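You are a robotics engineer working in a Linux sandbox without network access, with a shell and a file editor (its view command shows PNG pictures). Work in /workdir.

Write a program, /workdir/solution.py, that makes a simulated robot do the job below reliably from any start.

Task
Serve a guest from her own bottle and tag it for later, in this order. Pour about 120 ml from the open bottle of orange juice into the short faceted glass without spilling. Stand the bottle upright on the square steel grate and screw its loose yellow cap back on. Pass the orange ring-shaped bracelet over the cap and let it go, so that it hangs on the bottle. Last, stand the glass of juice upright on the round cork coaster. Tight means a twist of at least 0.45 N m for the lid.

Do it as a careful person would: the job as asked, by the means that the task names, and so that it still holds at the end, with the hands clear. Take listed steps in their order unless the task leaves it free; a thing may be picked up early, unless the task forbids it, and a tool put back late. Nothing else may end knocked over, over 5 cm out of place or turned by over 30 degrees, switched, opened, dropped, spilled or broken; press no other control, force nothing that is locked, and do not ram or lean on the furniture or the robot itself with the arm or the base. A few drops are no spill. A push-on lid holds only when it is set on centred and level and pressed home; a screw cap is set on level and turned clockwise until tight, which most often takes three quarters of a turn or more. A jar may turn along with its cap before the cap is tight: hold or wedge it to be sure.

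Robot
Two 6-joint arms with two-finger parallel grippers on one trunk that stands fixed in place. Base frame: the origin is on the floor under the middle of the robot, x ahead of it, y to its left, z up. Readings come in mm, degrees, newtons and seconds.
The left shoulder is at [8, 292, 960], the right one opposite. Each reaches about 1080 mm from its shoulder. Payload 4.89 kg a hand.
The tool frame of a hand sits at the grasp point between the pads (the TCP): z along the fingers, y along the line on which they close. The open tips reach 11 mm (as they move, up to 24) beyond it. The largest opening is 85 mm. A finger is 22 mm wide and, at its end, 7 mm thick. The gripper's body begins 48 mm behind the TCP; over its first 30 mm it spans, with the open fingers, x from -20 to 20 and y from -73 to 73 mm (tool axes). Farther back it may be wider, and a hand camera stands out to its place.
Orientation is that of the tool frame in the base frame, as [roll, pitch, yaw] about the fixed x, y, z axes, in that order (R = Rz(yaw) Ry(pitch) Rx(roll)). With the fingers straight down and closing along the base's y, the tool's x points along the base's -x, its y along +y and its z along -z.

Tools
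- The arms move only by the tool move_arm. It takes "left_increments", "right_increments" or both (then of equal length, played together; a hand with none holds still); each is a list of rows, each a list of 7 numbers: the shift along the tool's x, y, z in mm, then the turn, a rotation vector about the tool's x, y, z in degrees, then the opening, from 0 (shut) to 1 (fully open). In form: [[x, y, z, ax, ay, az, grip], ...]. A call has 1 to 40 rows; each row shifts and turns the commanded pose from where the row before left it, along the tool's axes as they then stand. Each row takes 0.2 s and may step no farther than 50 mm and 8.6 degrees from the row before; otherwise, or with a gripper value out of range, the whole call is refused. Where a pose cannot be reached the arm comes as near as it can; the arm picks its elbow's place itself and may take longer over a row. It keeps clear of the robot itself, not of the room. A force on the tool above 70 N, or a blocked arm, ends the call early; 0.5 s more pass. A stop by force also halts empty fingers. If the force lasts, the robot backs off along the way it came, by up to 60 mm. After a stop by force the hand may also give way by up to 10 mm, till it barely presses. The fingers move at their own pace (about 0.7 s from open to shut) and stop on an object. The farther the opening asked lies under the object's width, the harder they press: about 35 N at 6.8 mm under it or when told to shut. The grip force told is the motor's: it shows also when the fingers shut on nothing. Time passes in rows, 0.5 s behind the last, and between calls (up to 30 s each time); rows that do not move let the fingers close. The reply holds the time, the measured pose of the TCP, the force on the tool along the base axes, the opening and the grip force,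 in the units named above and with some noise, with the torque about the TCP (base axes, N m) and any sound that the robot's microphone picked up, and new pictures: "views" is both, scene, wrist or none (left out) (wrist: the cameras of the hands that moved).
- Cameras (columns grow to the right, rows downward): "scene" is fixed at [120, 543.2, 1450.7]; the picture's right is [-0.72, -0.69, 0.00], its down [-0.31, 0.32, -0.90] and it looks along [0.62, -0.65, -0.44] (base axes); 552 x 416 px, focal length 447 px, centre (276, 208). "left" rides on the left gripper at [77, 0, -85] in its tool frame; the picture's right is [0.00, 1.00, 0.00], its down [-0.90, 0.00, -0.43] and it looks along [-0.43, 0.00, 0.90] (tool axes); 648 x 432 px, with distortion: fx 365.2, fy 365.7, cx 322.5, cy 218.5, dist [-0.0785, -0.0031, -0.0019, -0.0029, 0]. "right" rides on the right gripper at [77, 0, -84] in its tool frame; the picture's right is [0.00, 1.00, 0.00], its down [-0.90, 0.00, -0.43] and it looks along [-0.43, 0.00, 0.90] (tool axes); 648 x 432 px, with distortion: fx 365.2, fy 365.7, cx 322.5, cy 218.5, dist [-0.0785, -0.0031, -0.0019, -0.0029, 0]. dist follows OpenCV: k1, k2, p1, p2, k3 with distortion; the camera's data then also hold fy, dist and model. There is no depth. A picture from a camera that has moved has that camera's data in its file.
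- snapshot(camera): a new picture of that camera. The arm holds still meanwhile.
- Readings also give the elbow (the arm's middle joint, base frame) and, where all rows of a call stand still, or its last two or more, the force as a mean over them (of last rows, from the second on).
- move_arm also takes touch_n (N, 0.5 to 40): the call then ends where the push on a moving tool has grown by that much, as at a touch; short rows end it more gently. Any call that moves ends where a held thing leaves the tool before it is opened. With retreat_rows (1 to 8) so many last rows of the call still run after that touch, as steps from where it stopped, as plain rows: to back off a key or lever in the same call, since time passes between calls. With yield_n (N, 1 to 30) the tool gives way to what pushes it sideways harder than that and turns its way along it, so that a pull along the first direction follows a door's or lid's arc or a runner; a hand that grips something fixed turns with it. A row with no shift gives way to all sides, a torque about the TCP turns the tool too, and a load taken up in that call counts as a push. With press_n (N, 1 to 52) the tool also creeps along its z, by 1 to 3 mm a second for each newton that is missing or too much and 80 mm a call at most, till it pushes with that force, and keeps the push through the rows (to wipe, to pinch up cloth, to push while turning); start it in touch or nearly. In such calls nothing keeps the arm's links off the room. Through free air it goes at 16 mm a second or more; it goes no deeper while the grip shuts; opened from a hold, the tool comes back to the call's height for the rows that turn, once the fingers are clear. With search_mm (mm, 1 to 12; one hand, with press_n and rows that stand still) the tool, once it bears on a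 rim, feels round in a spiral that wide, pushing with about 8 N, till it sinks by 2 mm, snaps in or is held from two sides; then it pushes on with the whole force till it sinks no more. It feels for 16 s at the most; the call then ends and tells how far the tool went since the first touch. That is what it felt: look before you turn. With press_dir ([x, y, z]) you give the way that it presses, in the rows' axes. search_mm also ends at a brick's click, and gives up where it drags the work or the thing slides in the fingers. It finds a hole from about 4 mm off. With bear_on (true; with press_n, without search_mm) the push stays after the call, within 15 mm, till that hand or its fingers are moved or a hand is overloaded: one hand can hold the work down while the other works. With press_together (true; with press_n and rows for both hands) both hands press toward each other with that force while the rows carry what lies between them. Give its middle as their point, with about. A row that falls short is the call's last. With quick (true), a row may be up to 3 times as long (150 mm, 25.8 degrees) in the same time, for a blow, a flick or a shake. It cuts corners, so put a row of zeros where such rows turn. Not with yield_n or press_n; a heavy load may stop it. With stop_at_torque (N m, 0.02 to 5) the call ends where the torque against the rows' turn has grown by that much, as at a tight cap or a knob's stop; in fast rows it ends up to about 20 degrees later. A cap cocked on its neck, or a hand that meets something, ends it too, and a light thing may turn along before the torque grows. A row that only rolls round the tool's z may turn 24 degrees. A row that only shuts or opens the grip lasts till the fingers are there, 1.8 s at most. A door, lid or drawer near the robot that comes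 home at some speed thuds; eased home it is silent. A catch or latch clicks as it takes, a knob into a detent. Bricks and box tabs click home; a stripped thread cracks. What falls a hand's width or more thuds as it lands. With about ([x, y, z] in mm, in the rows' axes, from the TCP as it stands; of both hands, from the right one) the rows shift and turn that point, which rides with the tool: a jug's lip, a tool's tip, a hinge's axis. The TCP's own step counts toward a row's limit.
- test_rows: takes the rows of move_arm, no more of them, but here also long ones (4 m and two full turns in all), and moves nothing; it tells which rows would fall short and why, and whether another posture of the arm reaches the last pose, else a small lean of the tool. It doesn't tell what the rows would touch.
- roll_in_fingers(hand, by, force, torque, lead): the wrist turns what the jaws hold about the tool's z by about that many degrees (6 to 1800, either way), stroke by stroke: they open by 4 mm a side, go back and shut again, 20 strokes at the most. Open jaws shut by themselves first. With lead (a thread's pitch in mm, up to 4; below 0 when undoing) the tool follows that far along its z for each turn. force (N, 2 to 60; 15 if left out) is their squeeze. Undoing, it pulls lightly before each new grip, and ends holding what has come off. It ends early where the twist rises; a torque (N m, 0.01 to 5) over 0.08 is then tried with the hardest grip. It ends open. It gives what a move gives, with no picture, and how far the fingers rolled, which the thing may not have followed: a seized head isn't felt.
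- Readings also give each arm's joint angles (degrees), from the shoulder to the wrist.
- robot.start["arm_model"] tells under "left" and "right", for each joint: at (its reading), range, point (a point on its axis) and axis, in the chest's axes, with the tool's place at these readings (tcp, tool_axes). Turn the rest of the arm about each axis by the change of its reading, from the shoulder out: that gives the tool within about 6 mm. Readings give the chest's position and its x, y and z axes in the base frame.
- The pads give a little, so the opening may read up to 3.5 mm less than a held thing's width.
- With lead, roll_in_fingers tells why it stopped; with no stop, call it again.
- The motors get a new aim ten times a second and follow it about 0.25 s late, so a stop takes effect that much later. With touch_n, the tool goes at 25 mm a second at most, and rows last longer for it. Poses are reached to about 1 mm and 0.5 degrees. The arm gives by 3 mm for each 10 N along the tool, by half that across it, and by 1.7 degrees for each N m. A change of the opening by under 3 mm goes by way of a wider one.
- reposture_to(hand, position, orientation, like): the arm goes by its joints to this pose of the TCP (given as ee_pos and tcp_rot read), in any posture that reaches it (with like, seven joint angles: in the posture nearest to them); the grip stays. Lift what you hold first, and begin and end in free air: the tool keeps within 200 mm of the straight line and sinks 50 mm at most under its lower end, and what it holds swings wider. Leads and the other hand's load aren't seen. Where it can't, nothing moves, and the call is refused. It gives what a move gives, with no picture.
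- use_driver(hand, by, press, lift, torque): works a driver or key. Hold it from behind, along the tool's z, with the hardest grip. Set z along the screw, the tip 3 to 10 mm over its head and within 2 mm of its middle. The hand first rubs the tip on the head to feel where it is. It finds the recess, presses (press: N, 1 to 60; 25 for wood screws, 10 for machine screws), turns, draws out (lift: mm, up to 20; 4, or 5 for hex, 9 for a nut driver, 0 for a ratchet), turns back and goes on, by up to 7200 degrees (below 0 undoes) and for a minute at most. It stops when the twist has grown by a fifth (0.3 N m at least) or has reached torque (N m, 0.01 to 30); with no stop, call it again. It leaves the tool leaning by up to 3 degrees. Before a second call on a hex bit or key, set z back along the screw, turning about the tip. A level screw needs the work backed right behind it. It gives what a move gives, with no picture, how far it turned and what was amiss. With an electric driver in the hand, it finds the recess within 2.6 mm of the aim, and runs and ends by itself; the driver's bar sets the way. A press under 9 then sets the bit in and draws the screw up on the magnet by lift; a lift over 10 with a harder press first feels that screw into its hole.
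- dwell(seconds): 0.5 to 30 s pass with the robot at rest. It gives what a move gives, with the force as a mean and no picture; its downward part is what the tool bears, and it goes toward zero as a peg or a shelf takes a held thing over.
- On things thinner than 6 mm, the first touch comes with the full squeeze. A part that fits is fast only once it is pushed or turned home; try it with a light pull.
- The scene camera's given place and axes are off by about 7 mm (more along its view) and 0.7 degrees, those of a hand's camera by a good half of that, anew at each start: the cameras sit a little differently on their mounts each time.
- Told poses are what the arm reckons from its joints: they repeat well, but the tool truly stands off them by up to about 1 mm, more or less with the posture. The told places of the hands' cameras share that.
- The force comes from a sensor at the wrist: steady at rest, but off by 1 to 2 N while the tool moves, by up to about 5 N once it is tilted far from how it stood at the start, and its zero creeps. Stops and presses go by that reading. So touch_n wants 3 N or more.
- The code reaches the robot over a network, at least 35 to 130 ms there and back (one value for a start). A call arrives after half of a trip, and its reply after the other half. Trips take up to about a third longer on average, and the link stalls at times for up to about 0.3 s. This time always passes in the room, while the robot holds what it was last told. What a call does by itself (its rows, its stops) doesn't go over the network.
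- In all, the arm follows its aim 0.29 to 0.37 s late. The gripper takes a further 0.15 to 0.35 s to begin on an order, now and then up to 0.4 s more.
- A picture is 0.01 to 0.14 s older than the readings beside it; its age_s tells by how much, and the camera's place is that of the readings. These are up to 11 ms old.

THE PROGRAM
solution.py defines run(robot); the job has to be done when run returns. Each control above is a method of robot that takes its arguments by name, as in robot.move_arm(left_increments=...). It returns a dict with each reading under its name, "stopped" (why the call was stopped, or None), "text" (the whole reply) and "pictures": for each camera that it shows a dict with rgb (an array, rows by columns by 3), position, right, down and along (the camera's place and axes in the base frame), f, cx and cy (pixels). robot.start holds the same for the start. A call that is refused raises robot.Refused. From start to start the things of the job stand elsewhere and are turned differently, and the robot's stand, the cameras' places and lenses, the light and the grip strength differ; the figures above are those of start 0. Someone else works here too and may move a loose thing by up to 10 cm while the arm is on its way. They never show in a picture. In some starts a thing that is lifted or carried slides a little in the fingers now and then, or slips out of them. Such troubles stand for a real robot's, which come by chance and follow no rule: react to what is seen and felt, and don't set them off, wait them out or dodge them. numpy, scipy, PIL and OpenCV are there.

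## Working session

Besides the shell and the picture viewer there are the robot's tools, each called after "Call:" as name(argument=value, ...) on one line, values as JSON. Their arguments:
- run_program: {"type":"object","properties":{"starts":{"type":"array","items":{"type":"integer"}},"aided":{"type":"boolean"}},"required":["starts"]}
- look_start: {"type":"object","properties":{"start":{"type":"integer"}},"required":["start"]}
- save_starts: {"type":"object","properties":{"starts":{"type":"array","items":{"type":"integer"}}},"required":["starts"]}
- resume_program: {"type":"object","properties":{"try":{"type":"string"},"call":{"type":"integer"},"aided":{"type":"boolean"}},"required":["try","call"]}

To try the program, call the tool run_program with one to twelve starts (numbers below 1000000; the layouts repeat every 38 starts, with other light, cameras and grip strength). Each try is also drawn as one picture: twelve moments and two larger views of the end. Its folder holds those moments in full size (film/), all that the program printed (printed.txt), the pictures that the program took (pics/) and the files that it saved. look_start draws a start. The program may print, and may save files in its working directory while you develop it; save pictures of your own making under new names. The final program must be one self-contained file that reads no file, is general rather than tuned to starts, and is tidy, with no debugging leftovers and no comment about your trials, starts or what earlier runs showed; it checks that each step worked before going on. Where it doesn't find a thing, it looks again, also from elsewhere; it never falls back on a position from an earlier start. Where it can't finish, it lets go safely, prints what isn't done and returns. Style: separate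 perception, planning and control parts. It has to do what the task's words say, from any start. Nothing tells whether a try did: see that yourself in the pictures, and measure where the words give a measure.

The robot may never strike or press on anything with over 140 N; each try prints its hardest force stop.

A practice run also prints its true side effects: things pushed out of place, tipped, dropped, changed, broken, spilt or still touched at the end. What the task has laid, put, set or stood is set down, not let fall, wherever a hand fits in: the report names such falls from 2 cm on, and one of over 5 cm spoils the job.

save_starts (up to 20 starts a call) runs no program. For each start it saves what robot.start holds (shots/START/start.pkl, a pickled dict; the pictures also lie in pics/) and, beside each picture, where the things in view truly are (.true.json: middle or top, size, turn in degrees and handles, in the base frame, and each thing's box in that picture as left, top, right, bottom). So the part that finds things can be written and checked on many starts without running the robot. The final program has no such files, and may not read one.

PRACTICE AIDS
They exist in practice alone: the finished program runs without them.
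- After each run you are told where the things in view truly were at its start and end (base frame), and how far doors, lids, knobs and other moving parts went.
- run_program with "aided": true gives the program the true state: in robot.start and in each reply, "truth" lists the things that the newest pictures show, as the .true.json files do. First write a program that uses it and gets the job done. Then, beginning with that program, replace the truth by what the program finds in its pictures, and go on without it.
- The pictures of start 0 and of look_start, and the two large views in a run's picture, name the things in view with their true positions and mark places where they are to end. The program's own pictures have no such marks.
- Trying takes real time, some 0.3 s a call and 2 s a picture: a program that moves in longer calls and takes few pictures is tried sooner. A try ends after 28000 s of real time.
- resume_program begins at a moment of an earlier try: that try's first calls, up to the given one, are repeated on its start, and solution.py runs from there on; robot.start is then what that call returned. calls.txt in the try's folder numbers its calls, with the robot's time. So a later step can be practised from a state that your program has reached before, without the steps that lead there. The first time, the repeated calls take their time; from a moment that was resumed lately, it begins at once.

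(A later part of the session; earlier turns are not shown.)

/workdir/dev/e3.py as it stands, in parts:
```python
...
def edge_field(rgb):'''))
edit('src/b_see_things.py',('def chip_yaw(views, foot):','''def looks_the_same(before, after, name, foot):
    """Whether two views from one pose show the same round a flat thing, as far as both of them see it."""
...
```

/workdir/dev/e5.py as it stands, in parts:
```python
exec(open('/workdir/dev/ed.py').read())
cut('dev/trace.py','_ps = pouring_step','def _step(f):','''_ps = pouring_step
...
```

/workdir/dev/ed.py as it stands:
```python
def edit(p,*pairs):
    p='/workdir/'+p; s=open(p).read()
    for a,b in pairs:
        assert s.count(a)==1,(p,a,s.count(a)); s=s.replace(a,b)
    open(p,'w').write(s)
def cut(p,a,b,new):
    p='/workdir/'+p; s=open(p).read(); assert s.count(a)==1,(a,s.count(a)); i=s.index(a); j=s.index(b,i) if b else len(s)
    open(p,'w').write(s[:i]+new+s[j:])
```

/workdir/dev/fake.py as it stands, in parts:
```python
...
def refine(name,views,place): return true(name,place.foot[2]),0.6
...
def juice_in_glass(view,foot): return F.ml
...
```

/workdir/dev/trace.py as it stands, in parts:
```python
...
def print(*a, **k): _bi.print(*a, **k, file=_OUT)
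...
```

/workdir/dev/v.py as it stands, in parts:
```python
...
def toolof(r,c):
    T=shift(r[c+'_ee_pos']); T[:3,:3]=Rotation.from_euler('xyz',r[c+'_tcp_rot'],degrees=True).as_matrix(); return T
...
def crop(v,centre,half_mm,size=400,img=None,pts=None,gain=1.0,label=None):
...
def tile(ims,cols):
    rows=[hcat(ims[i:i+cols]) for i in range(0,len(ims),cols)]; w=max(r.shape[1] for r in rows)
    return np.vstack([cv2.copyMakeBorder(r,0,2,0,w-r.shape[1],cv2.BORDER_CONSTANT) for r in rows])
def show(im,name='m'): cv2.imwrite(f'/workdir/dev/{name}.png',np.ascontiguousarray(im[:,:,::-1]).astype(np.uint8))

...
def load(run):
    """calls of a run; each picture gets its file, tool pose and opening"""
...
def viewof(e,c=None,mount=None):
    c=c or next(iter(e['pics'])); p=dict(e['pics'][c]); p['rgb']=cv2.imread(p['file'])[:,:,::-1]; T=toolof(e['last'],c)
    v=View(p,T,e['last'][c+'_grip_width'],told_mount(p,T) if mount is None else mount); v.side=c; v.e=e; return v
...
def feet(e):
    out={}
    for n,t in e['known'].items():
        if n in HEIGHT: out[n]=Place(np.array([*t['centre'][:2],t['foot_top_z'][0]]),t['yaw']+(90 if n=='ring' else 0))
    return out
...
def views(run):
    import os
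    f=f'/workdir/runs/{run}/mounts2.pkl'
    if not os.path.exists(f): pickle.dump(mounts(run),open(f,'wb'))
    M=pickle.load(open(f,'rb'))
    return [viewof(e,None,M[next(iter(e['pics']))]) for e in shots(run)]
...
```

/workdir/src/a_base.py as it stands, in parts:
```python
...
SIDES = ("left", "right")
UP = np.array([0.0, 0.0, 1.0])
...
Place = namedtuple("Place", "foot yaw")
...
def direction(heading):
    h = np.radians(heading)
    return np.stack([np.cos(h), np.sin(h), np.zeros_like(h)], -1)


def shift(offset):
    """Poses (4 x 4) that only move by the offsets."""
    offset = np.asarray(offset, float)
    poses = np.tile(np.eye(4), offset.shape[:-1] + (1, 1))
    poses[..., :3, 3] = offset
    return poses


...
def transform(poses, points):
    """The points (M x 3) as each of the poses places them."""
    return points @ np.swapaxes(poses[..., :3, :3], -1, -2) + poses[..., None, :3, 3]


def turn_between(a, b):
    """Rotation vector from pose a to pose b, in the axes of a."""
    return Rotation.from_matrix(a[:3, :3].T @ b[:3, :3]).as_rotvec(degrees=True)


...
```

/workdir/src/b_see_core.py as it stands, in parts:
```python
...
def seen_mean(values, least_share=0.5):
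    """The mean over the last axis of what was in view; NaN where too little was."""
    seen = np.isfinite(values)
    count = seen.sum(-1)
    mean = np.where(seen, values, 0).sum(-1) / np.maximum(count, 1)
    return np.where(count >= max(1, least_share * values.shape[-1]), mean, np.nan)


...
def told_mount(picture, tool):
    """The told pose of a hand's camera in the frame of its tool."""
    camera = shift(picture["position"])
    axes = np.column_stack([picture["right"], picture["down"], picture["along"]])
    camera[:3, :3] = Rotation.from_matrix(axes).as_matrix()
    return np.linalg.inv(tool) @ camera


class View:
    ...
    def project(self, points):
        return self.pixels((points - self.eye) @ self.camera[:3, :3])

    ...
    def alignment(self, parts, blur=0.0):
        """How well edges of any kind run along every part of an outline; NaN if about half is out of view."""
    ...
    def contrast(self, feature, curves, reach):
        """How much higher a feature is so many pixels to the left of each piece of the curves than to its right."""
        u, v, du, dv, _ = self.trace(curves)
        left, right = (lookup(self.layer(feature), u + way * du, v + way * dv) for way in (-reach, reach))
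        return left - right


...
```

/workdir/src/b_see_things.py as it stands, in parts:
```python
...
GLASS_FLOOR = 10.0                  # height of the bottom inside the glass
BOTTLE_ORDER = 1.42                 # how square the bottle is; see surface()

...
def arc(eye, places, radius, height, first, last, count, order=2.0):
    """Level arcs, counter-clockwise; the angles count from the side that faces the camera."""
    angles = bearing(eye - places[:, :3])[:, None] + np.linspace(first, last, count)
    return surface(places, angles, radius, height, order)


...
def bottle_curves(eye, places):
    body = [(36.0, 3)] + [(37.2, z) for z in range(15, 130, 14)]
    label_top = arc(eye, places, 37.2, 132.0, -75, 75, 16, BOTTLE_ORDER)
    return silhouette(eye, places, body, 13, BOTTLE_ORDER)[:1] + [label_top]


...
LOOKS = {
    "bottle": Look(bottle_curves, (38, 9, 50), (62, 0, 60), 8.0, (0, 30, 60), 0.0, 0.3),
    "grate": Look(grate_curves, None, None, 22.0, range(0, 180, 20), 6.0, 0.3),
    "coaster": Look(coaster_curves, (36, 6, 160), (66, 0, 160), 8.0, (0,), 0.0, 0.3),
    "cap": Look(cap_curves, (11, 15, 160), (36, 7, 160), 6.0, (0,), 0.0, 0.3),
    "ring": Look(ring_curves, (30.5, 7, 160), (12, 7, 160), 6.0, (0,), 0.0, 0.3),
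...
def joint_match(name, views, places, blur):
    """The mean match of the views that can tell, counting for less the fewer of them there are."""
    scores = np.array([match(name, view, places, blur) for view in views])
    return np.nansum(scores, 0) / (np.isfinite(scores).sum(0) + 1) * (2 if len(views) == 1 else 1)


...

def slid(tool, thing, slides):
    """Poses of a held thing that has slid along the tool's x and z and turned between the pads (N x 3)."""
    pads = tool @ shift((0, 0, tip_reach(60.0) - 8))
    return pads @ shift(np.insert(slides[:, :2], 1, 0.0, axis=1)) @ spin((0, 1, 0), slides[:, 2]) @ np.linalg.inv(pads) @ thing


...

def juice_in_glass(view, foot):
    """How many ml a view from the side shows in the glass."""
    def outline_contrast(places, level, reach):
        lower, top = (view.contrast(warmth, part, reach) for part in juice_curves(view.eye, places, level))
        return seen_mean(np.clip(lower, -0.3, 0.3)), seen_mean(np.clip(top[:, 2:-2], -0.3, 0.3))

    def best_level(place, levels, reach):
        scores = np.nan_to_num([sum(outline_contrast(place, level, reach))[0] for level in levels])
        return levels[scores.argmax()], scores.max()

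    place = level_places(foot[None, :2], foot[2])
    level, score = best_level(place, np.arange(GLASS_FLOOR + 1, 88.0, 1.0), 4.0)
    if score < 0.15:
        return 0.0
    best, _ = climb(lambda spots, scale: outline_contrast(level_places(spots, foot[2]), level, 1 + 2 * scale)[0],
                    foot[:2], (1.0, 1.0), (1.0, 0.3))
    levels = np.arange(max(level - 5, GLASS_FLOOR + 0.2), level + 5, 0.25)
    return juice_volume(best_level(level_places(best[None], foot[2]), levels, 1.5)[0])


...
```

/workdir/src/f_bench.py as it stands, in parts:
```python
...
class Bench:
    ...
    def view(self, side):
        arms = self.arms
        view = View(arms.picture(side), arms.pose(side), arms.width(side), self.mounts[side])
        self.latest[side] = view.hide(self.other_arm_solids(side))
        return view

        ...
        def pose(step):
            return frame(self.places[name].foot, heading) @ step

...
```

Call:
run_program(starts=[1,3,8,20], aided=true)

```text
start 1: the program ran to its end; ended at 224 s after 179 calls; force stops 0; side effects: juice is still touched; picture: runs/012_start1/film.png
truly, at the start (base frame, mm): orange juice bottle middle [1062.0, -203.0, 1016.0], turned 101.0 degrees; faceted glass middle [1079.0, 174.0, 945.0], turned 65.0 degrees; drip tray grate middle [903.0, -29.0, 907.0], turned -121.0 degrees; guest bracelet middle [712.0, -306.0, 907.0], turned 109.0 degrees; coaster middle [884.0, 335.0, 903.0], turned 168.0 degrees
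truly, at the end (base frame, mm): orange juice bottle middle [736.0, -3.0, 1047.0], turned 86.0 degrees; faceted glass middle [760.0, 123.0, 945.0], turned 65.0 degrees; drip tray grate middle [903.0, -29.0, 907.0], turned -121.0 degrees; guest bracelet middle [712.0, -306.0, 907.0], turned 109.0 degrees; coaster middle [884.0, 335.0, 903.0], turned 168.0 degrees; lid middle [734.0, -50.0, 907.0], turned -90.0 degrees
truly, parts that move: lane six cup carrier slides from 0 (shut) to 607 (open) mm: 0 at the start, 0 to 0 on the way, 0 at the end
  File "solution.py", line 1731, in make_way
  File "solution.py", line 1811, in <lambda>
  File "solution.py", line 1107, in plan_pour
  File "solution.py", line 973, in least
  File "solution.py", line 1107, in <genexpr>
  File "solution.py", line 1100, in with_grip
  File "solution.py", line 946, in plan_grasp
KeyError: 'bottle'
calls 180 pics 78 wall 978 cpu 18 sim 224.2

start 3: the program ran to its end; ended at 329 s after 205 calls; force stops 0; side effects: none; picture: runs/012_start3/film.png
truly, at the start (base frame, mm): orange juice bottle middle [931.0, 3.0, 1016.0], turned 41.0 degrees; faceted glass middle [949.0, 161.0, 945.0], turned -78.0 degrees; drip tray grate middle [679.0, 93.0, 907.0], turned -146.0 degrees; guest bracelet middle [806.0, -237.0, 907.0], turned 166.0 degrees; coaster middle [617.0, 334.0, 903.0], turned 119.0 degrees
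truly, at the end (base frame, mm): orange juice bottle middle [680.0, 94.0, 1030.0], turned 36.0 degrees; faceted glass middle [614.0, 329.0, 951.0], turned -63.0 degrees; drip tray grate middle [679.0, 93.0, 907.0], turned -146.0 degrees; guest bracelet middle [681.0, 97.0, 1101.0], turned 175.0 degrees; coaster middle [617.0, 334.0, 903.0], turned 119.0 degrees; lid middle [680.0, 94.0, 1143.0], turned 12.0 degrees
POURED weight -12.58 -> -11.41 = 119 g, seen 112 ml
 260 #171 hold ring true-believed [2.7 4.  0.1] tilt 1/0 SLID?
 319 #199 ===== leave juice 112
calls 206 pics 74 wall 930 cpu 22 sim 329.3

start 8: the program ran to its end; ended at 341 s after 209 calls; force stops 0; side effects: none; picture: runs/012_start8/film.png
truly, at the start (base frame, mm): orange juice bottle middle [890.0, -80.0, 1016.0], turned -163.0 degrees; faceted glass middle [954.0, 113.0, 945.0], turned -124.0 degrees; drip tray grate middle [543.0, 91.0, 907.0], turned -11.0 degrees; guest bracelet middle [599.0, -66.0, 907.0], turned 169.0 degrees; coaster middle [779.0, 155.0, 903.0], turned 116.0 degrees
truly, at the end (base frame, mm): orange juice bottle middle [537.0, 85.0, 1030.0], turned -134.0 degrees; faceted glass middle [778.0, 154.0, 951.0], turned -105.0 degrees; drip tray grate middle [543.0, 91.0, 907.0], turned -11.0 degrees; guest bracelet middle [537.0, 87.0, 1102.0], turned 180.0 degrees; coaster middle [779.0, 155.0, 903.0], turned 116.0 degrees; lid middle [537.0, 85.0, 1143.0], turned 18.0 degrees
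  59 #32 hold bottle true-believed [-8.6 -2.5  0.6] tilt 0/0 SLID?
  65 #36 hold bottle true-believed [-8.6 -1.7  0. ] tilt 0/0 SLID?
  78 #42 hold bottle true-believed [-8.3 -1.6 -0.5] tilt 60/60 SLID?
POURED weight -9.08 -> -7.65 = 146 g, seen 117 ml
 134 #111 hold bottle true-believed [-6.2 -6.4 -0.1] tilt 0/0 SLID?
 331 #203 ===== leave juice 117
calls 210 pics 75 wall 958 cpu 22 sim 341.0

start 20: the program ran to its end; ended at 384 s after 223 calls; force stops 0; side effects: none; picture: runs/012_start20/film.png
truly, at the start (base frame, mm): orange juice bottle middle [762.0, -181.0, 1016.0], turned -135.0 degrees; faceted glass middle [1031.0, -36.0, 945.0], turned -54.0 degrees; drip tray grate middle [587.0, 54.0, 907.0], turned 146.0 degrees; guest bracelet middle [1038.0, -245.0, 907.0], turned 42.0 degrees; coaster middle [987.0, 212.0, 903.0], turned 78.0 degrees
truly, at the end (base frame, mm): orange juice bottle middle [589.0, 58.0, 1030.0], turned -123.0 degrees; faceted glass middle [986.0, 214.0, 951.0], turned -9.0 degrees; drip tray grate middle [587.0, 54.0, 907.0], turned 146.0 degrees; guest bracelet middle [591.0, 58.0, 1100.0], turned 84.0 degrees; coaster middle [987.0, 212.0, 903.0], turned 78.0 degrees; lid middle [589.0, 58.0, 1143.0], turned 7.0 degrees
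POURED weight -8.53 -> -7.10 = 146 g, seen 118 ml
 134 #107 hold bottle true-believed [-4.2  2.5 -7.2] tilt 1/0 SLID?
 373 #217 ===== leave juice 118
calls 224 pics 79 wall 1005 cpu 23 sim 384.4
```

```bash
cd /workdir; cut -c1-200 runs/012_start1/trace.txt | grep -v "^  File\|^    " | tail -42
```

```text
  37 #24 found bottle [1063.6 -203.2  900. ] err [ 1.6 -0.2] yaw -7
  37 #24 found grate [903.  -27.5 900. ] err [0.  1.5]
  37 #24 found coaster [882.5 334.4 900. ] err [-1.5 -0.6]
  37 #24 found cap [733.6 -48.2 900. ] err [-0.4  1.8]
  37 #24 found ring [ 710.6 -305.9  900. ] err [-1.4  0.1]
  37 #24 found glass [1080.4  173.   900. ] err [ 1.4 -1. ]
  37 #24 ===== pour juice 0
  57 #28 spot l glass off 1.4 err [-0.  -1.2] 
  61 #31 spot l glass off 0.5 err [ 0.2 -0.7] 
  67 #33 seized glass left dip 28 width 72.4 force 27.6
  69 #35 hold glass true-believed [ 0.4 -0.3  0.5] tilt 0/1 
  74 #37 hold glass true-believed [-0.3  0.  -0.1] tilt 1/0 
  84 #41 spot l glass off 1.1 err [ 0.6 -1.1] 
  92 #44 spot r bottle off 0.6 err [ 1.1 -0.5] yaw -7 
  96 #46 spot r bottle off 0.5 err [ 1.4 -0.1] yaw -7 
 102 #48 seized bottle right dip -0 width 74.0 force 28.0
 104 #50 hold bottle true-believed [-1.  -0.4  0.2] tilt 0/0 
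 112 #54 spot l glass off 1.0 err [ 0.6 -0.1] 
 117 #56 hold bottle true-believed [-0.7 -0.3 -0.3] tilt 0/0 
 119 #58 spot l glass off 2.3 err [-1.  -1.8] 
 131 #62 hold bottle true-believed [-1.4 -0.4  0.6] tilt 60/60 
 60.0:0 63.0:0 66.0:0 69.0:0 70.0:0 71.0:0 72.0:0 73.0:0 74.0:13 74.5:22 74.5:25 74.5:31 75.0:35 75.5:41 76.0:49 76.5:60 76.5:63 76.5:70 77.0:75 77.5:78 78.0:86 78.0:95 78.0:105 78.0:109
 76.5:108 76.9:108 76.9:109 76.9:109 77.3:116 77.3:116
 75.8:109 76.2:109 76.2:109 76.2:109 76.6:109 76.6:109 76.6:109 77.0:109 77.0:109 77.0:116 77.4:116
 75.9:109 76.3:109 76.3:109 76.3:109 76.7:109 76.7:109 76.7:109 77.1:109 77.1:109 77.1:119
POURED weight -8.48 -> -7.75 = 74 g, seen 109 ml
 224 #179 ===== pour juice 109
Traceback (most recent call last):
KeyError: 'bottle'

calls 180 pics 78 wall 978 cpu 18 sim 224.2
```

```bash
cd /workdir && for s in 8 20 3; do echo == $s; sed -n '/===== pour/,$p' runs/012_start$s/trace.txt | cut -c1-150 | grep -v "=====\|calls" | awk '{printf "%s\n",$0}' | ( [ $s = 8 ] && cat || grep -i "peck\|release\|screw\|cap seen\|bottle\|ring" ); done
```

```text
== 8
  48 #26 spot r bottle off 4.8 err [4.8 1.8] yaw -1 
  51 #28 spot r bottle off 3.5 err [8.2 2.8] yaw -1 
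  57 #30 seized bottle right dip -0 width 72.7 force 42.3
  59 #32 hold bottle true-believed [-8.6 -2.5  0.6] tilt 0/0 SLID?
  62 #34 spot l glass off 3.4 err [-2.3 -0.5] 
  65 #36 hold bottle true-believed [-8.6 -1.7  0. ] tilt 0/0 SLID?
  66 #38 spot l glass off 4.7 err [ 1.9 -2.5] 
  78 #42 hold bottle true-believed [-8.3 -1.6 -0.5] tilt 60/60 SLID?
 60.0:0 63.0:0 66.0:0 69.0:0 70.0:0 71.0:0 72.0:0 73.0:0 74.0:1 75.0:18 75.5:32 75.5:36 75.5:43 75.5:51 75.5:55 75.5:53 76.0:55 76.5:61 77.0:67 77.5:7
POURED weight -9.08 -> -7.65 = 146 g, seen 117 ml
 128 #109 spot l grate off 4.5 err [ 0.8 -0.3] 
 134 #111 hold bottle true-believed [-6.2 -6.4 -0.1] tilt 0/0 SLID?
same? grate True 
 144 #116 spot r bottle off 2.6 err [6.1 5.7] yaw -2 
 158 #121 spot r cap off 2.1 err [-1.3 -2. ] 
 162 #124 spot r cap off 0.6 err [-1.3 -1.4] 
 166 #126 seized cap right dip 90 width 40.3 force 42.1
 168 #128 hold cap true-believed [1.  1.1 0.4] tilt 0/0 
 174 #130 hold cap true-believed [ 0.5  0.9 -0.5] tilt 0/0 
 174 #130 collar err [ 0.1 -1.3] yaw -2
 176 #132 hold cap true-believed [1.2 1.7 0.2] tilt 0/0 
 176 #132 collar err [-0.1 -1.1] yaw -2
peck aim [0. 0.] after []
 180 #134 release cap at [-0.4 -0.1 -0.3]
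 184 #137 cap seen, off 1.9 err [-1.1 -2.7] yaw -2 [537.0, 85.0, 1146.0, 0]
 203 #145 spot r bottle off 8.9 err [3.1 5.2] yaw -2 
 207 #147 spot r bottle off 3.1 err [6.1 5.6] yaw -2 
 213 #149 seized bottle right dip 0 width 73.1 force 42.1
 217 #151 cap seen, off 8.3 err [-0.5 -0.7] yaw -2 [538.0, 85.0, 1146.0, 0]
  screw 190 tz 0.04 z 1161.4 roll -58 [-1.1  1.9  8.1]
  screw 110 STOP tz -0.32 z 1160.7 roll -119 [-0.1  1.5  0.6]
  screw 4 tz 0.37 z 1160.6 roll -121 [ 1.   0.3 -0.3]
  screw 4 tz 0.50 z 1160.5 roll -125 [ 0.4  0.2 -0.4]
  screw 4 tz 0.61 z 1160.5 roll -129 [ 1.  -0.6 -0.1]
  screw 4 tz 0.72 z 1160.5 roll -133 [-0.1 -0.2 -0.5]
 246 #164 cap seen, off 0.6 err [ 0.5 -0.1] yaw -1 [537.0, 85.0, 1143.0, 0]
 262 #169 spot r ring off 4.1 err [-0.1 -3.3] 
 264 #171 spot r ring off 0.8 err [-0.9 -3. ] 
 269 #173 seized ring right dip 90 width 61.9 force 42.3
 271 #175 hold ring true-believed [1.5 2.5 0. ] tilt 0/0 
 277 #177 hold ring true-believed [1.4 3.5 0.5] tilt 0/0 
 277 #177 cap seen, off 2.8 err [-1.3 -2.3] yaw -1 [537.0, 85.0, 1143.0, 0]
 284 #180 release ring at [0.5 0.5 0.5]
 302 #188 spot l glass off 2.5 err [-0.2 -1.2] 
 305 #190 spot l glass off 1.5 err [-1.6 -0.4] 
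 311 #192 seized glass left dip 16 width 72.4 force 42.4
 313 #194 hold glass true-believed [ 0.5 -1.2 -0.1] tilt 0/0 
 317 #196 spot r coaster off 3.9 err [-1.4  0.2] 
 321 #198 hold glass true-believed [ 1.5 -1.1  0.1] tilt 0/0 
same? coaster True 
 331 #203 spot l glass off 2.3 err [-0.6  0.1] 
== 20
  49 #26 spot l bottle off 1.9 err [ 2.1 -3.2] yaw -1 
  52 #28 spot l bottle off 0.4 err [ 2.4 -2.9] yaw -1 
  58 #30 seized bottle left dip -0 width 73.2 force 32.6
  60 #32 hold bottle true-believed [-2.1  2.7 -0.4] tilt 0/0 
  68 #36 hold bottle true-believed [-2.9 -0.  -0. ] tilt 0/0 
  82 #42 hold bottle true-believed [-2.8 -0.5 -0.5] tilt 60/60 
 134 #107 hold bottle true-believed [-4.2  2.5 -7.2] tilt 1/0 SLID?
 144 #112 spot l bottle off 1.9 err [ 0.  -1.1] yaw -3 
peck aim [0. 0.] after []
 180 #129 release cap at [ 0.3  0.  -0.4]
 184 #132 cap seen, off 2.5 err [-1.3  0.8] yaw -3 [589.0, 59.0, 1146.0, 0]
 203 #140 spot l bottle off 4.4 err [ 1.9 -2.3] yaw -3 
 208 #143 spot l bottle off 0.7 err [ 2.1 -1.6] yaw -3 
 214 #145 seized bottle left dip 0 width 73.2 force 33.2
 219 #147 cap seen, off 2.0 err [ 0.6 -0.4] yaw -3 [589.0, 59.0, 1146.0, 0]
  screw 190 tz 0.04 z 1162.5 roll 41 [-3.6  0.1  7.3]
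  screw 110 STOP tz -0.37 z 1161.8 roll 102 [-0.9  1.3  1.1]
  screw 4 tz 0.38 z 1161.8 roll 104 [-0.2  0.6  0.5]
  screw 4 tz 0.52 z 1161.8 roll 108 [0.3 0.6 0.3]
  screw 4 tz 0.63 z 1161.7 roll 112 [0.1 0.7 0.8]
  screw 4 tz 0.73 z 1161.8 roll 116 [-0.4  0.4  0.3]
 248 #160 cap seen, off 0.9 err [-0.3  0.8] yaw -2 [589.0, 58.0, 1143.0, 0]
 255 #163 spot r ring off 4.1 err [-0.7  2. ] 
 258 #165 spot r ring off 0.3 err [-0.9  2.2] 
 262 #167 seized ring right dip 60 width 62.0 force 32.5
 264 #169 hold ring true-believed [ 2.2 -1.3 -0.4] tilt 1/0 
 272 #171 hold ring true-believed [ 3.  -0.1 -0.8] tilt 1/0 
 272 #171 cap seen, off 2.0 err [-2.  -0.2] yaw -2 [589.0, 58.0, 1143.0, 0]
 280 #174 release ring at [ 0.6 -0.1  0.9]
== 3
  48 #26 spot r bottle off 0.8 err [-0.  1.] yaw 4 
  51 #28 spot r bottle off 0.5 err [0.4 1. ] yaw 4 
  58 #30 seized bottle right dip 0 width 73.2 force 32.3
  60 #32 hold bottle true-believed [-0.3 -1.   0. ] tilt 0/0 
  66 #36 hold bottle true-believed [-0.3 -0.8 -0.1] tilt 0/0 
  80 #42 hold bottle true-believed [-0.7 -0.2 -0.4] tilt 60/60 
 131 #109 hold bottle true-believed [-0.5 -0.9  0.5] tilt 1/1 
 142 #114 spot r bottle off 0.6 err [-1.   0.8] yaw 4 
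peck aim [0. 0.] after []
 176 #132 release cap at [-0.7  0.1 -0.2]
 181 #135 cap seen, off 1.1 err [-0.9  0.6] yaw 4 [680.0, 94.0, 1146.0, 0]
 187 #138 spot r bottle off 0.6 err [-0.3  0.8] yaw 4 
 190 #140 spot r bottle off 0.5 err [-0.3  0.4] yaw 4 
 196 #142 seized bottle right dip -0 width 73.2 force 32.1
 200 #144 cap seen, off 2.0 err [ 0.7 -1.1] yaw 4 [680.0, 94.0, 1146.0, 0]
  screw 190 tz 0.07 z 1161.1 roll -58 [-0.6  3.2  9. ]
  screw 110 STOP tz -0.35 z 1160.4 roll -118 [0.1 1.  0.7]
  screw 4 tz 0.41 z 1160.4 roll -121 [ 1.  -0.3  1. ]
  screw 4 tz 0.53 z 1160.4 roll -125 [ 0.4 -0.1  0.4]
  screw 4 tz 0.63 z 1160.3 roll -128 [ 1.1 -0.8  0.5]
  screw 4 tz 0.80 z 1160.3 roll -132 [ 1.  -0.1  0.9]
 228 #157 cap seen, off 2.4 err [0.5 1.2] yaw 4 [680.0, 94.0, 1143.0, 0]
 244 #162 spot r ring off 1.3 err [ 0.1 -1.1] 
 248 #165 spot r ring off 0.2 err [-0.1 -1.1] 
 252 #167 seized ring right dip 75 width 61.6 force 31.9
 254 #169 hold ring true-believed [3.2 2.4 0.1] tilt 1/0 
 260 #171 hold ring true-believed [2.7 4.  0.1] tilt 1/0 SLID?
 260 #171 cap seen, off 2.3 err [-1.3 -0.3] yaw 4 [680.0, 94.0, 1143.0, 0]
 268 #174 release ring at [-0.3  0.4  1.6]
```

View /workdir/runs/012_start8/film.png

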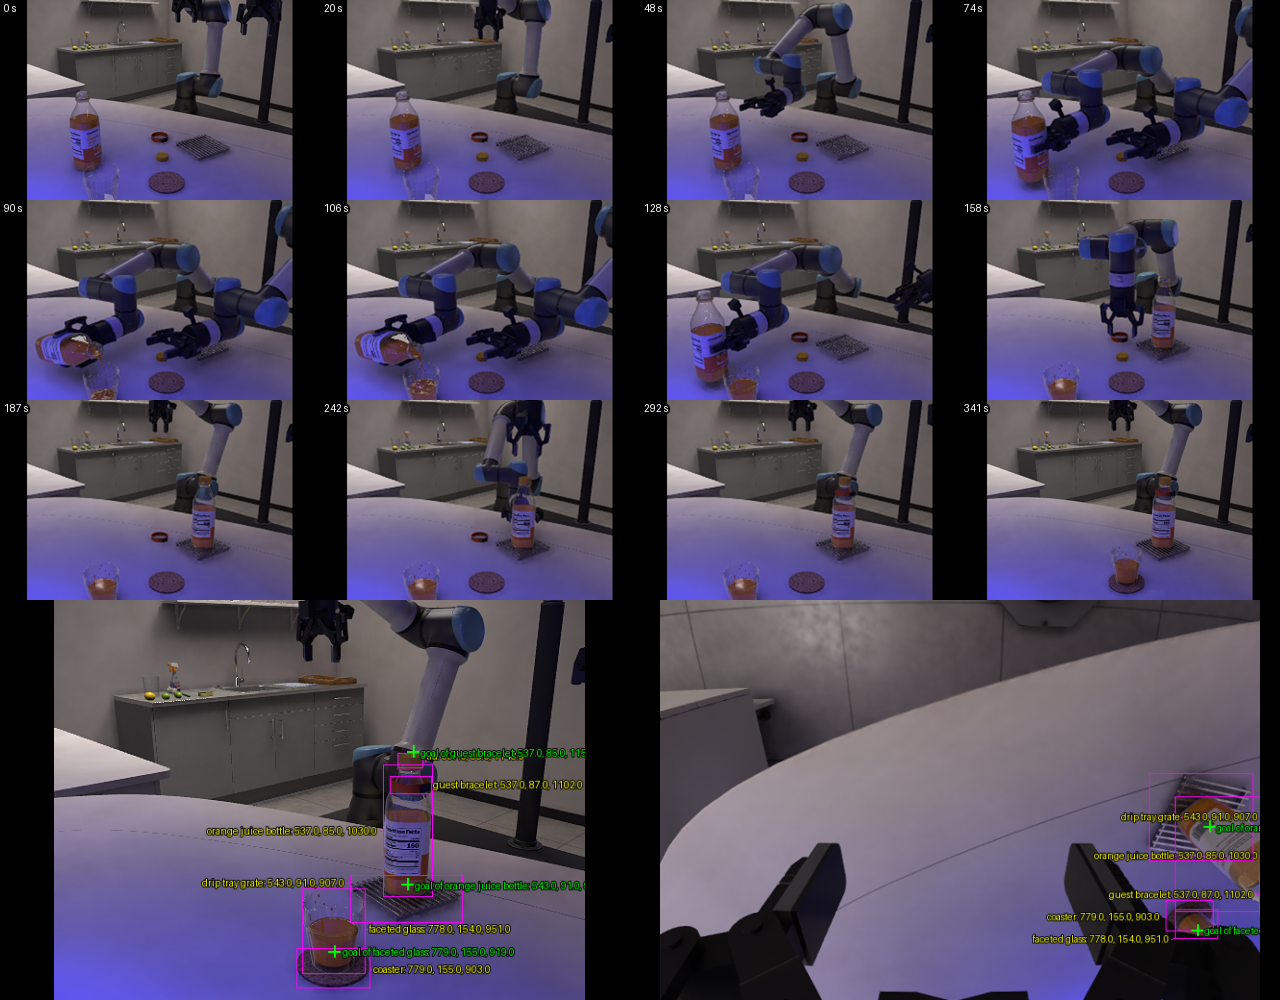

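```bash
cd /workdir && cat > dev/t31.py <<'E'
exec(open('/workdir/dev/v.py').read())
run='012_start1'; V=[v for v in views(run) if 'measure' in v.e['tags']]
g=feet(V[-1].e)['glass'].foot
sel=[20,21,22,23,24,25,28,29,30,31,42,43,52,53,54]
ims=[]
for i in sel:
    if i<len(V):
        v=V[i]; ml=juice_in_glass(v,g); ims.append(crop(v,g+65*UP,75,266,label='%d t%.0f %.0f'%(i,v.e['last']['time'],ml)))
show(tile(ims,5)); print(len(V))
E
python dev/t31.py
```

```text
55
```

View /workdir/dev/m.png

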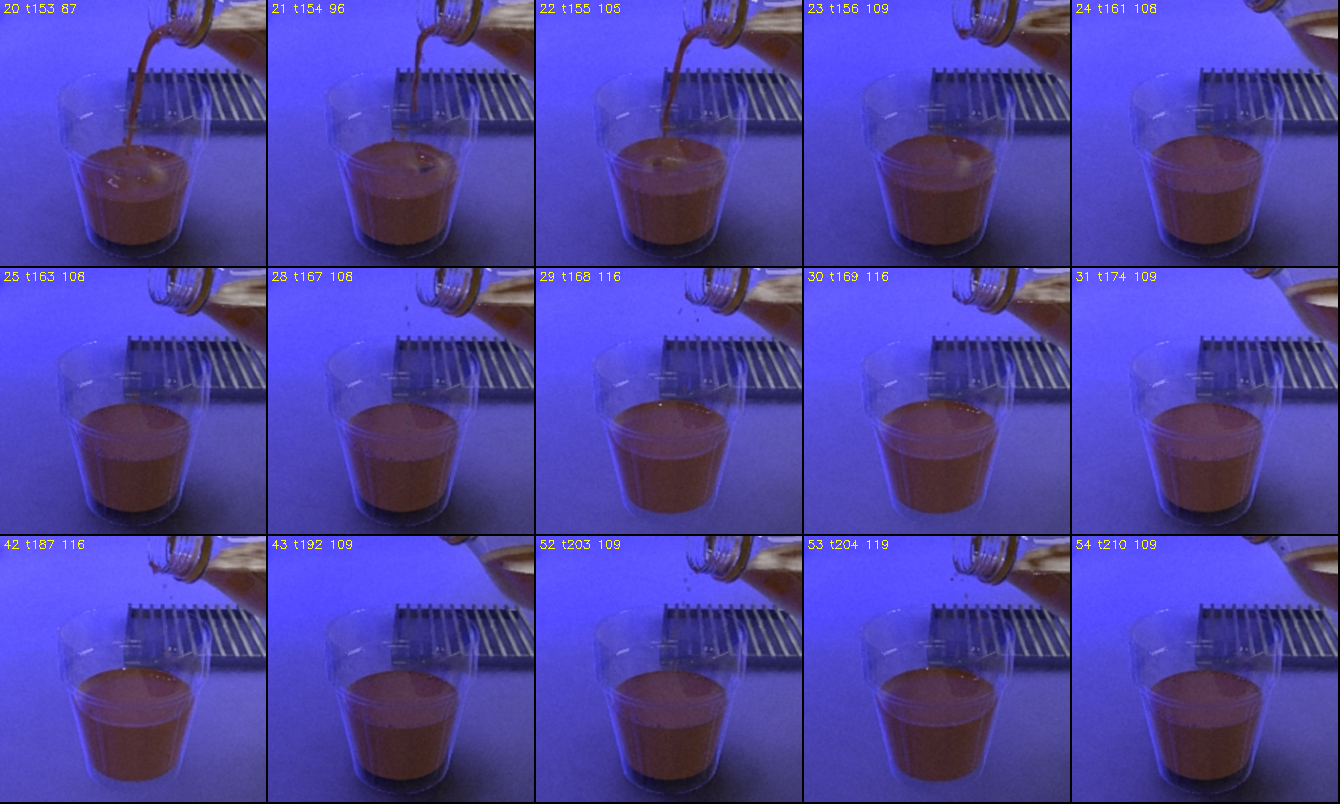

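```bash
cd /workdir && cat > dev/t32.py <<'E'
exec(open('/workdir/dev/v.py').read())
ims=[]
V={v.e['n']:v for v in views('012_start8')}
print(set(k for v in V.values() for k in v.e['truth']))
for n in (26,28,147):
    v=V[n]; T=feet(v.e)['bottle']; p,s=refine('bottle',[v],T); pl=np.array([[*T.foot,T.yaw]]); pl2=np.array([[*p.foot,p.yaw]])
    print(n,p.foot-T.foot,s,joint_match('bottle',[v],pl,0.3))
    im=v.rgb.astype(np.uint8).copy()
    for q,c in ((pl,(0,255,0)),(pl2,(255,0,0))):
        for part in bottle_curves(v.eye,q):
            for a,b in zip(*v.project(part[0])): cv2.circle(im,(int(a*16),int(b*16)),16,c,-1,cv2.LINE_AA,4)
    ims.append(im[:,104:544])
V={v.e['n']:v for v in views('012_start20')}
for n in (36,42,107): ims.append(V[n].rgb.astype(np.uint8)[:,104:544])
show(tile(ims,3))
L=load('012_start20'); prev=None
for e in L:
    if e['call']=='snapshot' and 30<e['n']<112 and 'bottle' in e['truth']:
        t=e['truth']['bottle']; T=toolof(e['last'],'left'); d=T[:3,:3].T@(np.array(t['centre'])-T[:3,3])
        if prev is None or np.linalg.norm(d-prev)>2.5: print(e['n'],e['last']['time'],d,t['tilt'],e['tags'][-3:],e['last']['left_grip_width']); prev=d
for e in L:
    if e['call']!='note' and 100<=e['n']<=107: print(e['n'],e['call'],e['tags'][-3:],e['r'].get('time'),e['r'].get('stopped'),e['r'].get('sound'))
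E
python dev/t32.py
```

```text
{'glass', 'ring', 'coaster', 'grate', 'bottle', 'cap'}
26 [2.8  1.05 0.  ] 0.6975216865539551 [0.54]
28 [2.38 1.05 0.  ] 0.6569995880126953 [0.47]
147 [2.1  1.89 0.  ] 0.5789002180099487 [0.38]
32 60.1 [21.21 -0.31 -3.69] 0 ['check_hold:bottle', 'view', 'picture'] 73.2
69 95.0 [14.98  0.17 -4.49] 75 ['measure', 'view', 'picture'] 72.8
100 snapshot ['measure', 'view', 'picture'] None None None
101 move_arm ['follow', 'send', '_call'] 118.3 None None
102 dwell ['_weigh', 'wait', '_call'] 120.3 None None
103 dwell ['_weigh', 'wait', '_call'] 125.9 None None
104 move_arm ['follow', 'send', '_call'] 128.9 None None
105 snapshot ['spot:grate', 'view', 'picture'] None None None
106 move_arm ['follow', 'send', '_call'] 134.4 None None
107 snapshot ['check_hold:bottle', 'view', 'picture'] None None None
```

View /workdir/dev/m.png

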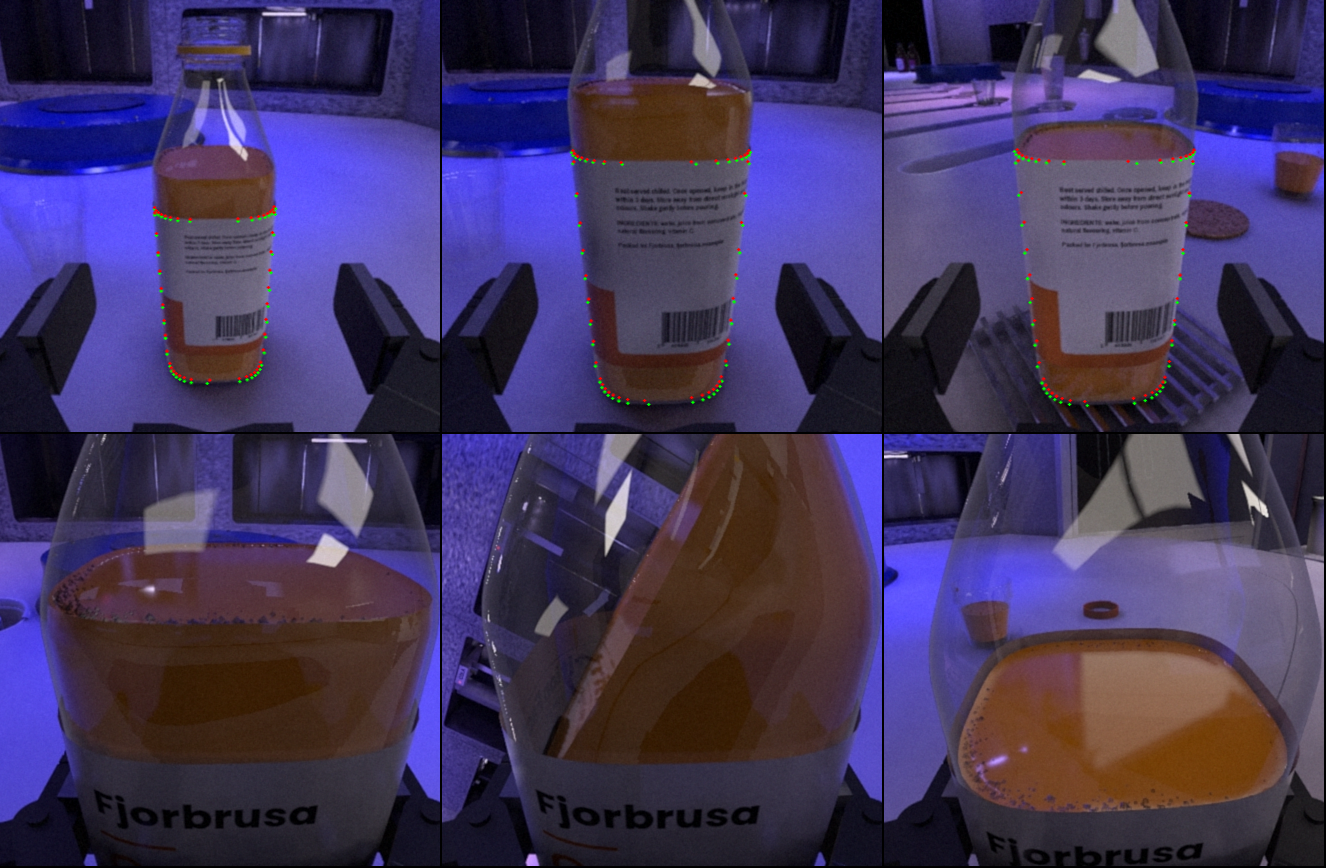

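```bash
cd /workdir && cat > dev/t33.py <<'E'
exec(open('/workdir/dev/v.py').read())
for run in ('012_start8','012_start3','012_start20','012_start1'):
    L=load(run); M=[e for e in L if e.get('what')=='mounts'][0]['mounts']; views(run); O=pickle.load(open(f'/workdir/runs/{run}/mounts2.pkl','rb'))
    for c in SIDES:
        told=told_mount(L[0]['pics'][c],toolof(L[0]['r'],c)); f=lambda m:((np.linalg.inv(told)@m)[:3,3],turn_between(told,m)[2].round(2))
        print(run,c,'run',*f(M[c]),'offline',*f(O[c]))
L=load('012_start8'); M=[e for e in L if e.get('what')=='mounts'][0]['mounts']
for n in (26,28):
    e=[e for e in L if e.get('n')==n and e['call']=='snapshot'][0]; v=viewof(e,None,M['right']); T=feet(e)['bottle']
    for d in (0,3,6,9):
        p,s=refine('bottle',[v],Place(T.foot+d*direction(17.),T.yaw)); print(n,d,p.foot-T.foot,p.yaw-T.yaw,s)
    print([round(float(joint_match('bottle',[v],np.array([[*(T.foot+d*direction(17.)),T.yaw]]),0.3)[0]),2) for d in range(-3,13)])
E
python dev/t33.py
```

```text
012_start8 left run [-3.52 -4.49 -1.12] 0.19 offline [-3.52 -4.45 -1.12] 0.19
012_start8 right run [ 0.5   5.   -7.56] -0.98 offline [ 0.76  6.36 -6.9 ] 0.01
012_start3 left run [-0.06 -1.68  1.16] 0.0 offline [-0.15 -1.66  1.1 ] -0.08
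012_start3 right run [ 1.5  0.2 -0.9] -0.12 offline [ 1.54  0.24 -0.96] -0.12
012_start20 left run [-4.05 -2.1  -0.44] -0.1 offline [-4.05 -2.04 -0.44] -0.1
012_start20 right run [ 2.93 -0.28 -0.46] 0.67 offline [ 2.85 -0.36 -0.46] 0.56
012_start1 left run [-0.5   1.05 -2.9 ] -0.15 offline [-0.5   1.05 -2.9 ] -0.15
012_start1 right run [-0.21 -1.8  -2.9 ] -0.32 offline [-0.21 -1.86 -2.9 ] -0.32
26 0 [4.69 1.82 0.  ] 1.5999999999999943 0.6484915018081665
26 3 [4.69 1.72 0.  ] 1.1999999999999886 0.6482953429222107
26 6 [4.69 1.75 0.  ] 1.0 0.6483393311500549
26 9 [4.62 1.79 0.  ] 1.5999999999999943 0.6483251452445984
[0.31, 0.3, 0.31, 0.36, 0.43, 0.5, 0.57, 0.63, 0.65, 0.62, 0.59, 0.57, 0.54, 0.46, 0.35, 0.22]
28 0 [8.12 2.87 0.  ] 11.400000000000006 0.5538516044616699
28 3 [5.67 2.42 0.  ] 5.0 0.4815773665904999
28 6 [6.93 2.03 0.  ] 6.200000000000017 0.4942534267902374
28 9 [5.81 2.56 0.  ] 5.200000000000017 0.4810542166233063
[0.23, 0.29, 0.32, 0.32, 0.34, 0.37, 0.41, 0.44, 0.45, 0.45, 0.44, 0.41, 0.4, 0.42, 0.4, 0.34]
```

```bash
cd /workdir && cat > dev/e6.py <<'E'
exec(open('/workdir/dev/ed.py').read())
cut('src/b_see_things.py','def slid(tool','def juice_in_glass','''def offset_in_hand(name, view, thing, axis, span):
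    """How far, within a span along one of its own axes, a held thing is seen to be from its supposed pose."""
    eye = transform(np.linalg.inv(thing), view.eye[None])[0]
    steps = np.arange(*span, 0.2)
    places = np.insert(steps[:, None] * axis, 3, 0.0, axis=1)
    if name == "bottle":
        label_top = transform(thing, arc(eye, places, 37.2, LABEL_TOP, -12, 12, 21, BOTTLE_ORDER))
        scores = seen_mean(np.clip(view.contrast(warmth, label_top, 3.0), -0.2, 0.2)) / 0.2
    else:
        scores = view.alignment([transform(thing, part) for part in LOOKS[name].curves(eye, places)], 1.0)
    scores = np.nan_to_num(scores)
    return np.average(steps, weights=np.maximum(scores - 0.9 * scores.max(), 1e-9)), scores.max()


''')
edit('src/b_see_things.py',('37.2, 132.0, -75','37.2, LABEL_TOP, -75'),('BOTTLE_ORDER = 1.42 ','LABEL_TOP = 132.0\nBOTTLE_ORDER = 1.42 '))
E
python dev/e6.py; cat > dev/t34.py <<'E'
exec(open('/workdir/dev/v.py').read())
for run in ('012_start8','012_start3','012_start20','012_start1','011_start2'):
    L=load(run); M=[e for e in L if e.get('what')=='mounts'][0]['mounts']; ref={}
    for h in [e for e in L if e.get('what')=='hold']:
        name,tool=h['load']
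        if name=='glass': continue
        e=[e for e in L if e.get('n')==h['n'] and e['call']=='snapshot'][0]; v=viewof(e,None,M[h['side']]); t=e['known'][name]
        first=name not in ref
        if first:
            P=v.tool@np.linalg.inv(tool); dx,s=offset_in_hand(name,v,P,np.array([1.,0,0]),(-12,12)); ref[name]=shift((-dx,0,0))@tool; dz=0
        P=v.tool@np.linalg.inv(ref[name])
        if not first: dz,s=offset_in_hand(name,v,P,UP,(-22,5))
        d=P[:3,:3].T@(np.array(t['centre'])-P[:3,3])-[0,0,t['size'][2]/2]
        print(run,h['n'],name,('dx %.1f'%dx if first else '   dz %.1f'%dz),'score %.2f'%s,'true-believed',d.round(1))
E
python dev/t34.py
```

```text
012_start8 32 bottle dx -5.5 score 1.00 true-believed [-3.5 -0.1  0.6]
012_start8 36 bottle    dz -0.0 score 1.00 true-believed [-3.2 -0.1  0. ]
012_start8 42 bottle    dz -0.0 score 1.00 true-believed [-3.   0.4 -0.4]
012_start8 111 bottle    dz 0.0 score 1.00 true-believed [-3.4 -0.1 -0.1]
012_start8 128 cap dx -0.2 score 0.46 true-believed [1.6 0.3 0.4]
012_start8 130 cap    dz -1.5 score 0.43 true-believed [ 1.2  0.3 -0.5]
012_start8 132 cap    dz -0.4 score 0.46 true-believed [1.9 0.4 0.2]
012_start8 175 ring dx 0.7 score 0.62 true-believed [2.  1.2 0. ]
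012_start8 177 ring    dz -0.2 score 0.51 true-believed [2.8 1.5 0.5]
012_start3 32 bottle dx -0.2 score 0.70 true-believed [-0.8 -0.5 -0. ]
012_start3 36 bottle    dz 0.1 score 0.68 true-believed [-0.2 -0.8 -0.1]
012_start3 42 bottle    dz 0.1 score 0.82 true-believed [-0.5  0.2 -0.4]
012_start3 109 bottle    dz 1.2 score 0.75 true-believed [-0.8 -0.3  0.5]
012_start3 126 cap dx -0.2 score 0.49 true-believed [ 0.2 -0.4  0. ]
012_start3 128 cap    dz -0.4 score 0.48 true-believed [-0.5  0.4 -0.3]
012_start3 130 cap    dz -0.4 score 0.47 true-believed [-0.3  0.3 -0.5]
012_start3 169 ring dx 4.0 score 0.64 true-believed [-0.1  0.9  0.1]
012_start3 171 ring    dz -0.0 score 0.62 true-believed [0.7 1.3 0.1]
012_start20 32 bottle dx -1.1 score 1.00 true-believed [-2.3  0.3 -0.4]
012_start20 36 bottle    dz -0.0 score 1.00 true-believed [-1.7  0.5 -0. ]
012_start20 42 bottle    dz 0.0 score 1.00 true-believed [-1.7 -0.4 -0.3]
012_start20 107 bottle    dz -10.6 score 0.82 true-believed [-3.8 -0.4 -7.2]
012_start20 123 cap dx 0.2 score 0.56 true-believed [-0.9 -0.1  0.1]
012_start20 125 cap    dz -0.7 score 0.49 true-believed [-0.4  0.2  0.4]
012_start20 127 cap    dz -0.5 score 0.48 true-believed [-1.1  0.1 -0.3]
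012_start20 169 ring dx 0.3 score 0.64 true-believed [ 1.9 -1.3 -0.4]
012_start20 171 ring    dz -0.1 score 0.62 true-believed [ 2.  -2.  -0.8]
012_start1 50 bottle dx 0.2 score 0.58 true-believed [-1.3 -0.3  0.2]
012_start1 56 bottle    dz 0.3 score 0.62 true-believed [-0.9 -0.4 -0.3]
012_start1 62 bottle    dz 0.8 score 0.73 true-believed [-1.5 -0.9 -0.2]
011_start2 32 bottle dx -0.1 score 0.00 true-believed [ 2.  -0.   0.6]
011_start2 36 bottle    dz -8.6 score 0.00 true-believed [ 1.2  0.2 -0.2]
011_start2 40 bottle    dz -8.6 score 0.00 true-believed [1.2 0.4 0.2]
011_start2 107 bottle    dz -8.6 score 0.00 true-believed [1.4 0.1 0.1]
011_start2 123 cap dx -0.1 score 0.00 true-believed [ 1.7  0.2 -0.9]
011_start2 125 cap    dz -19.5 score 0.02 true-believed [ 1.7 -0.4 -1.1]
011_start2 128 cap    dz -18.5 score 0.08 true-believed [ 1.4  0.2 -0.1]
011_start2 243 bottle    dz -8.6 score 0.00 true-believed [ 1.1 -0.5  1. ]
011_start2 247 bottle    dz -8.6 score 0.00 true-believed [1.  0.4 1.2]
```

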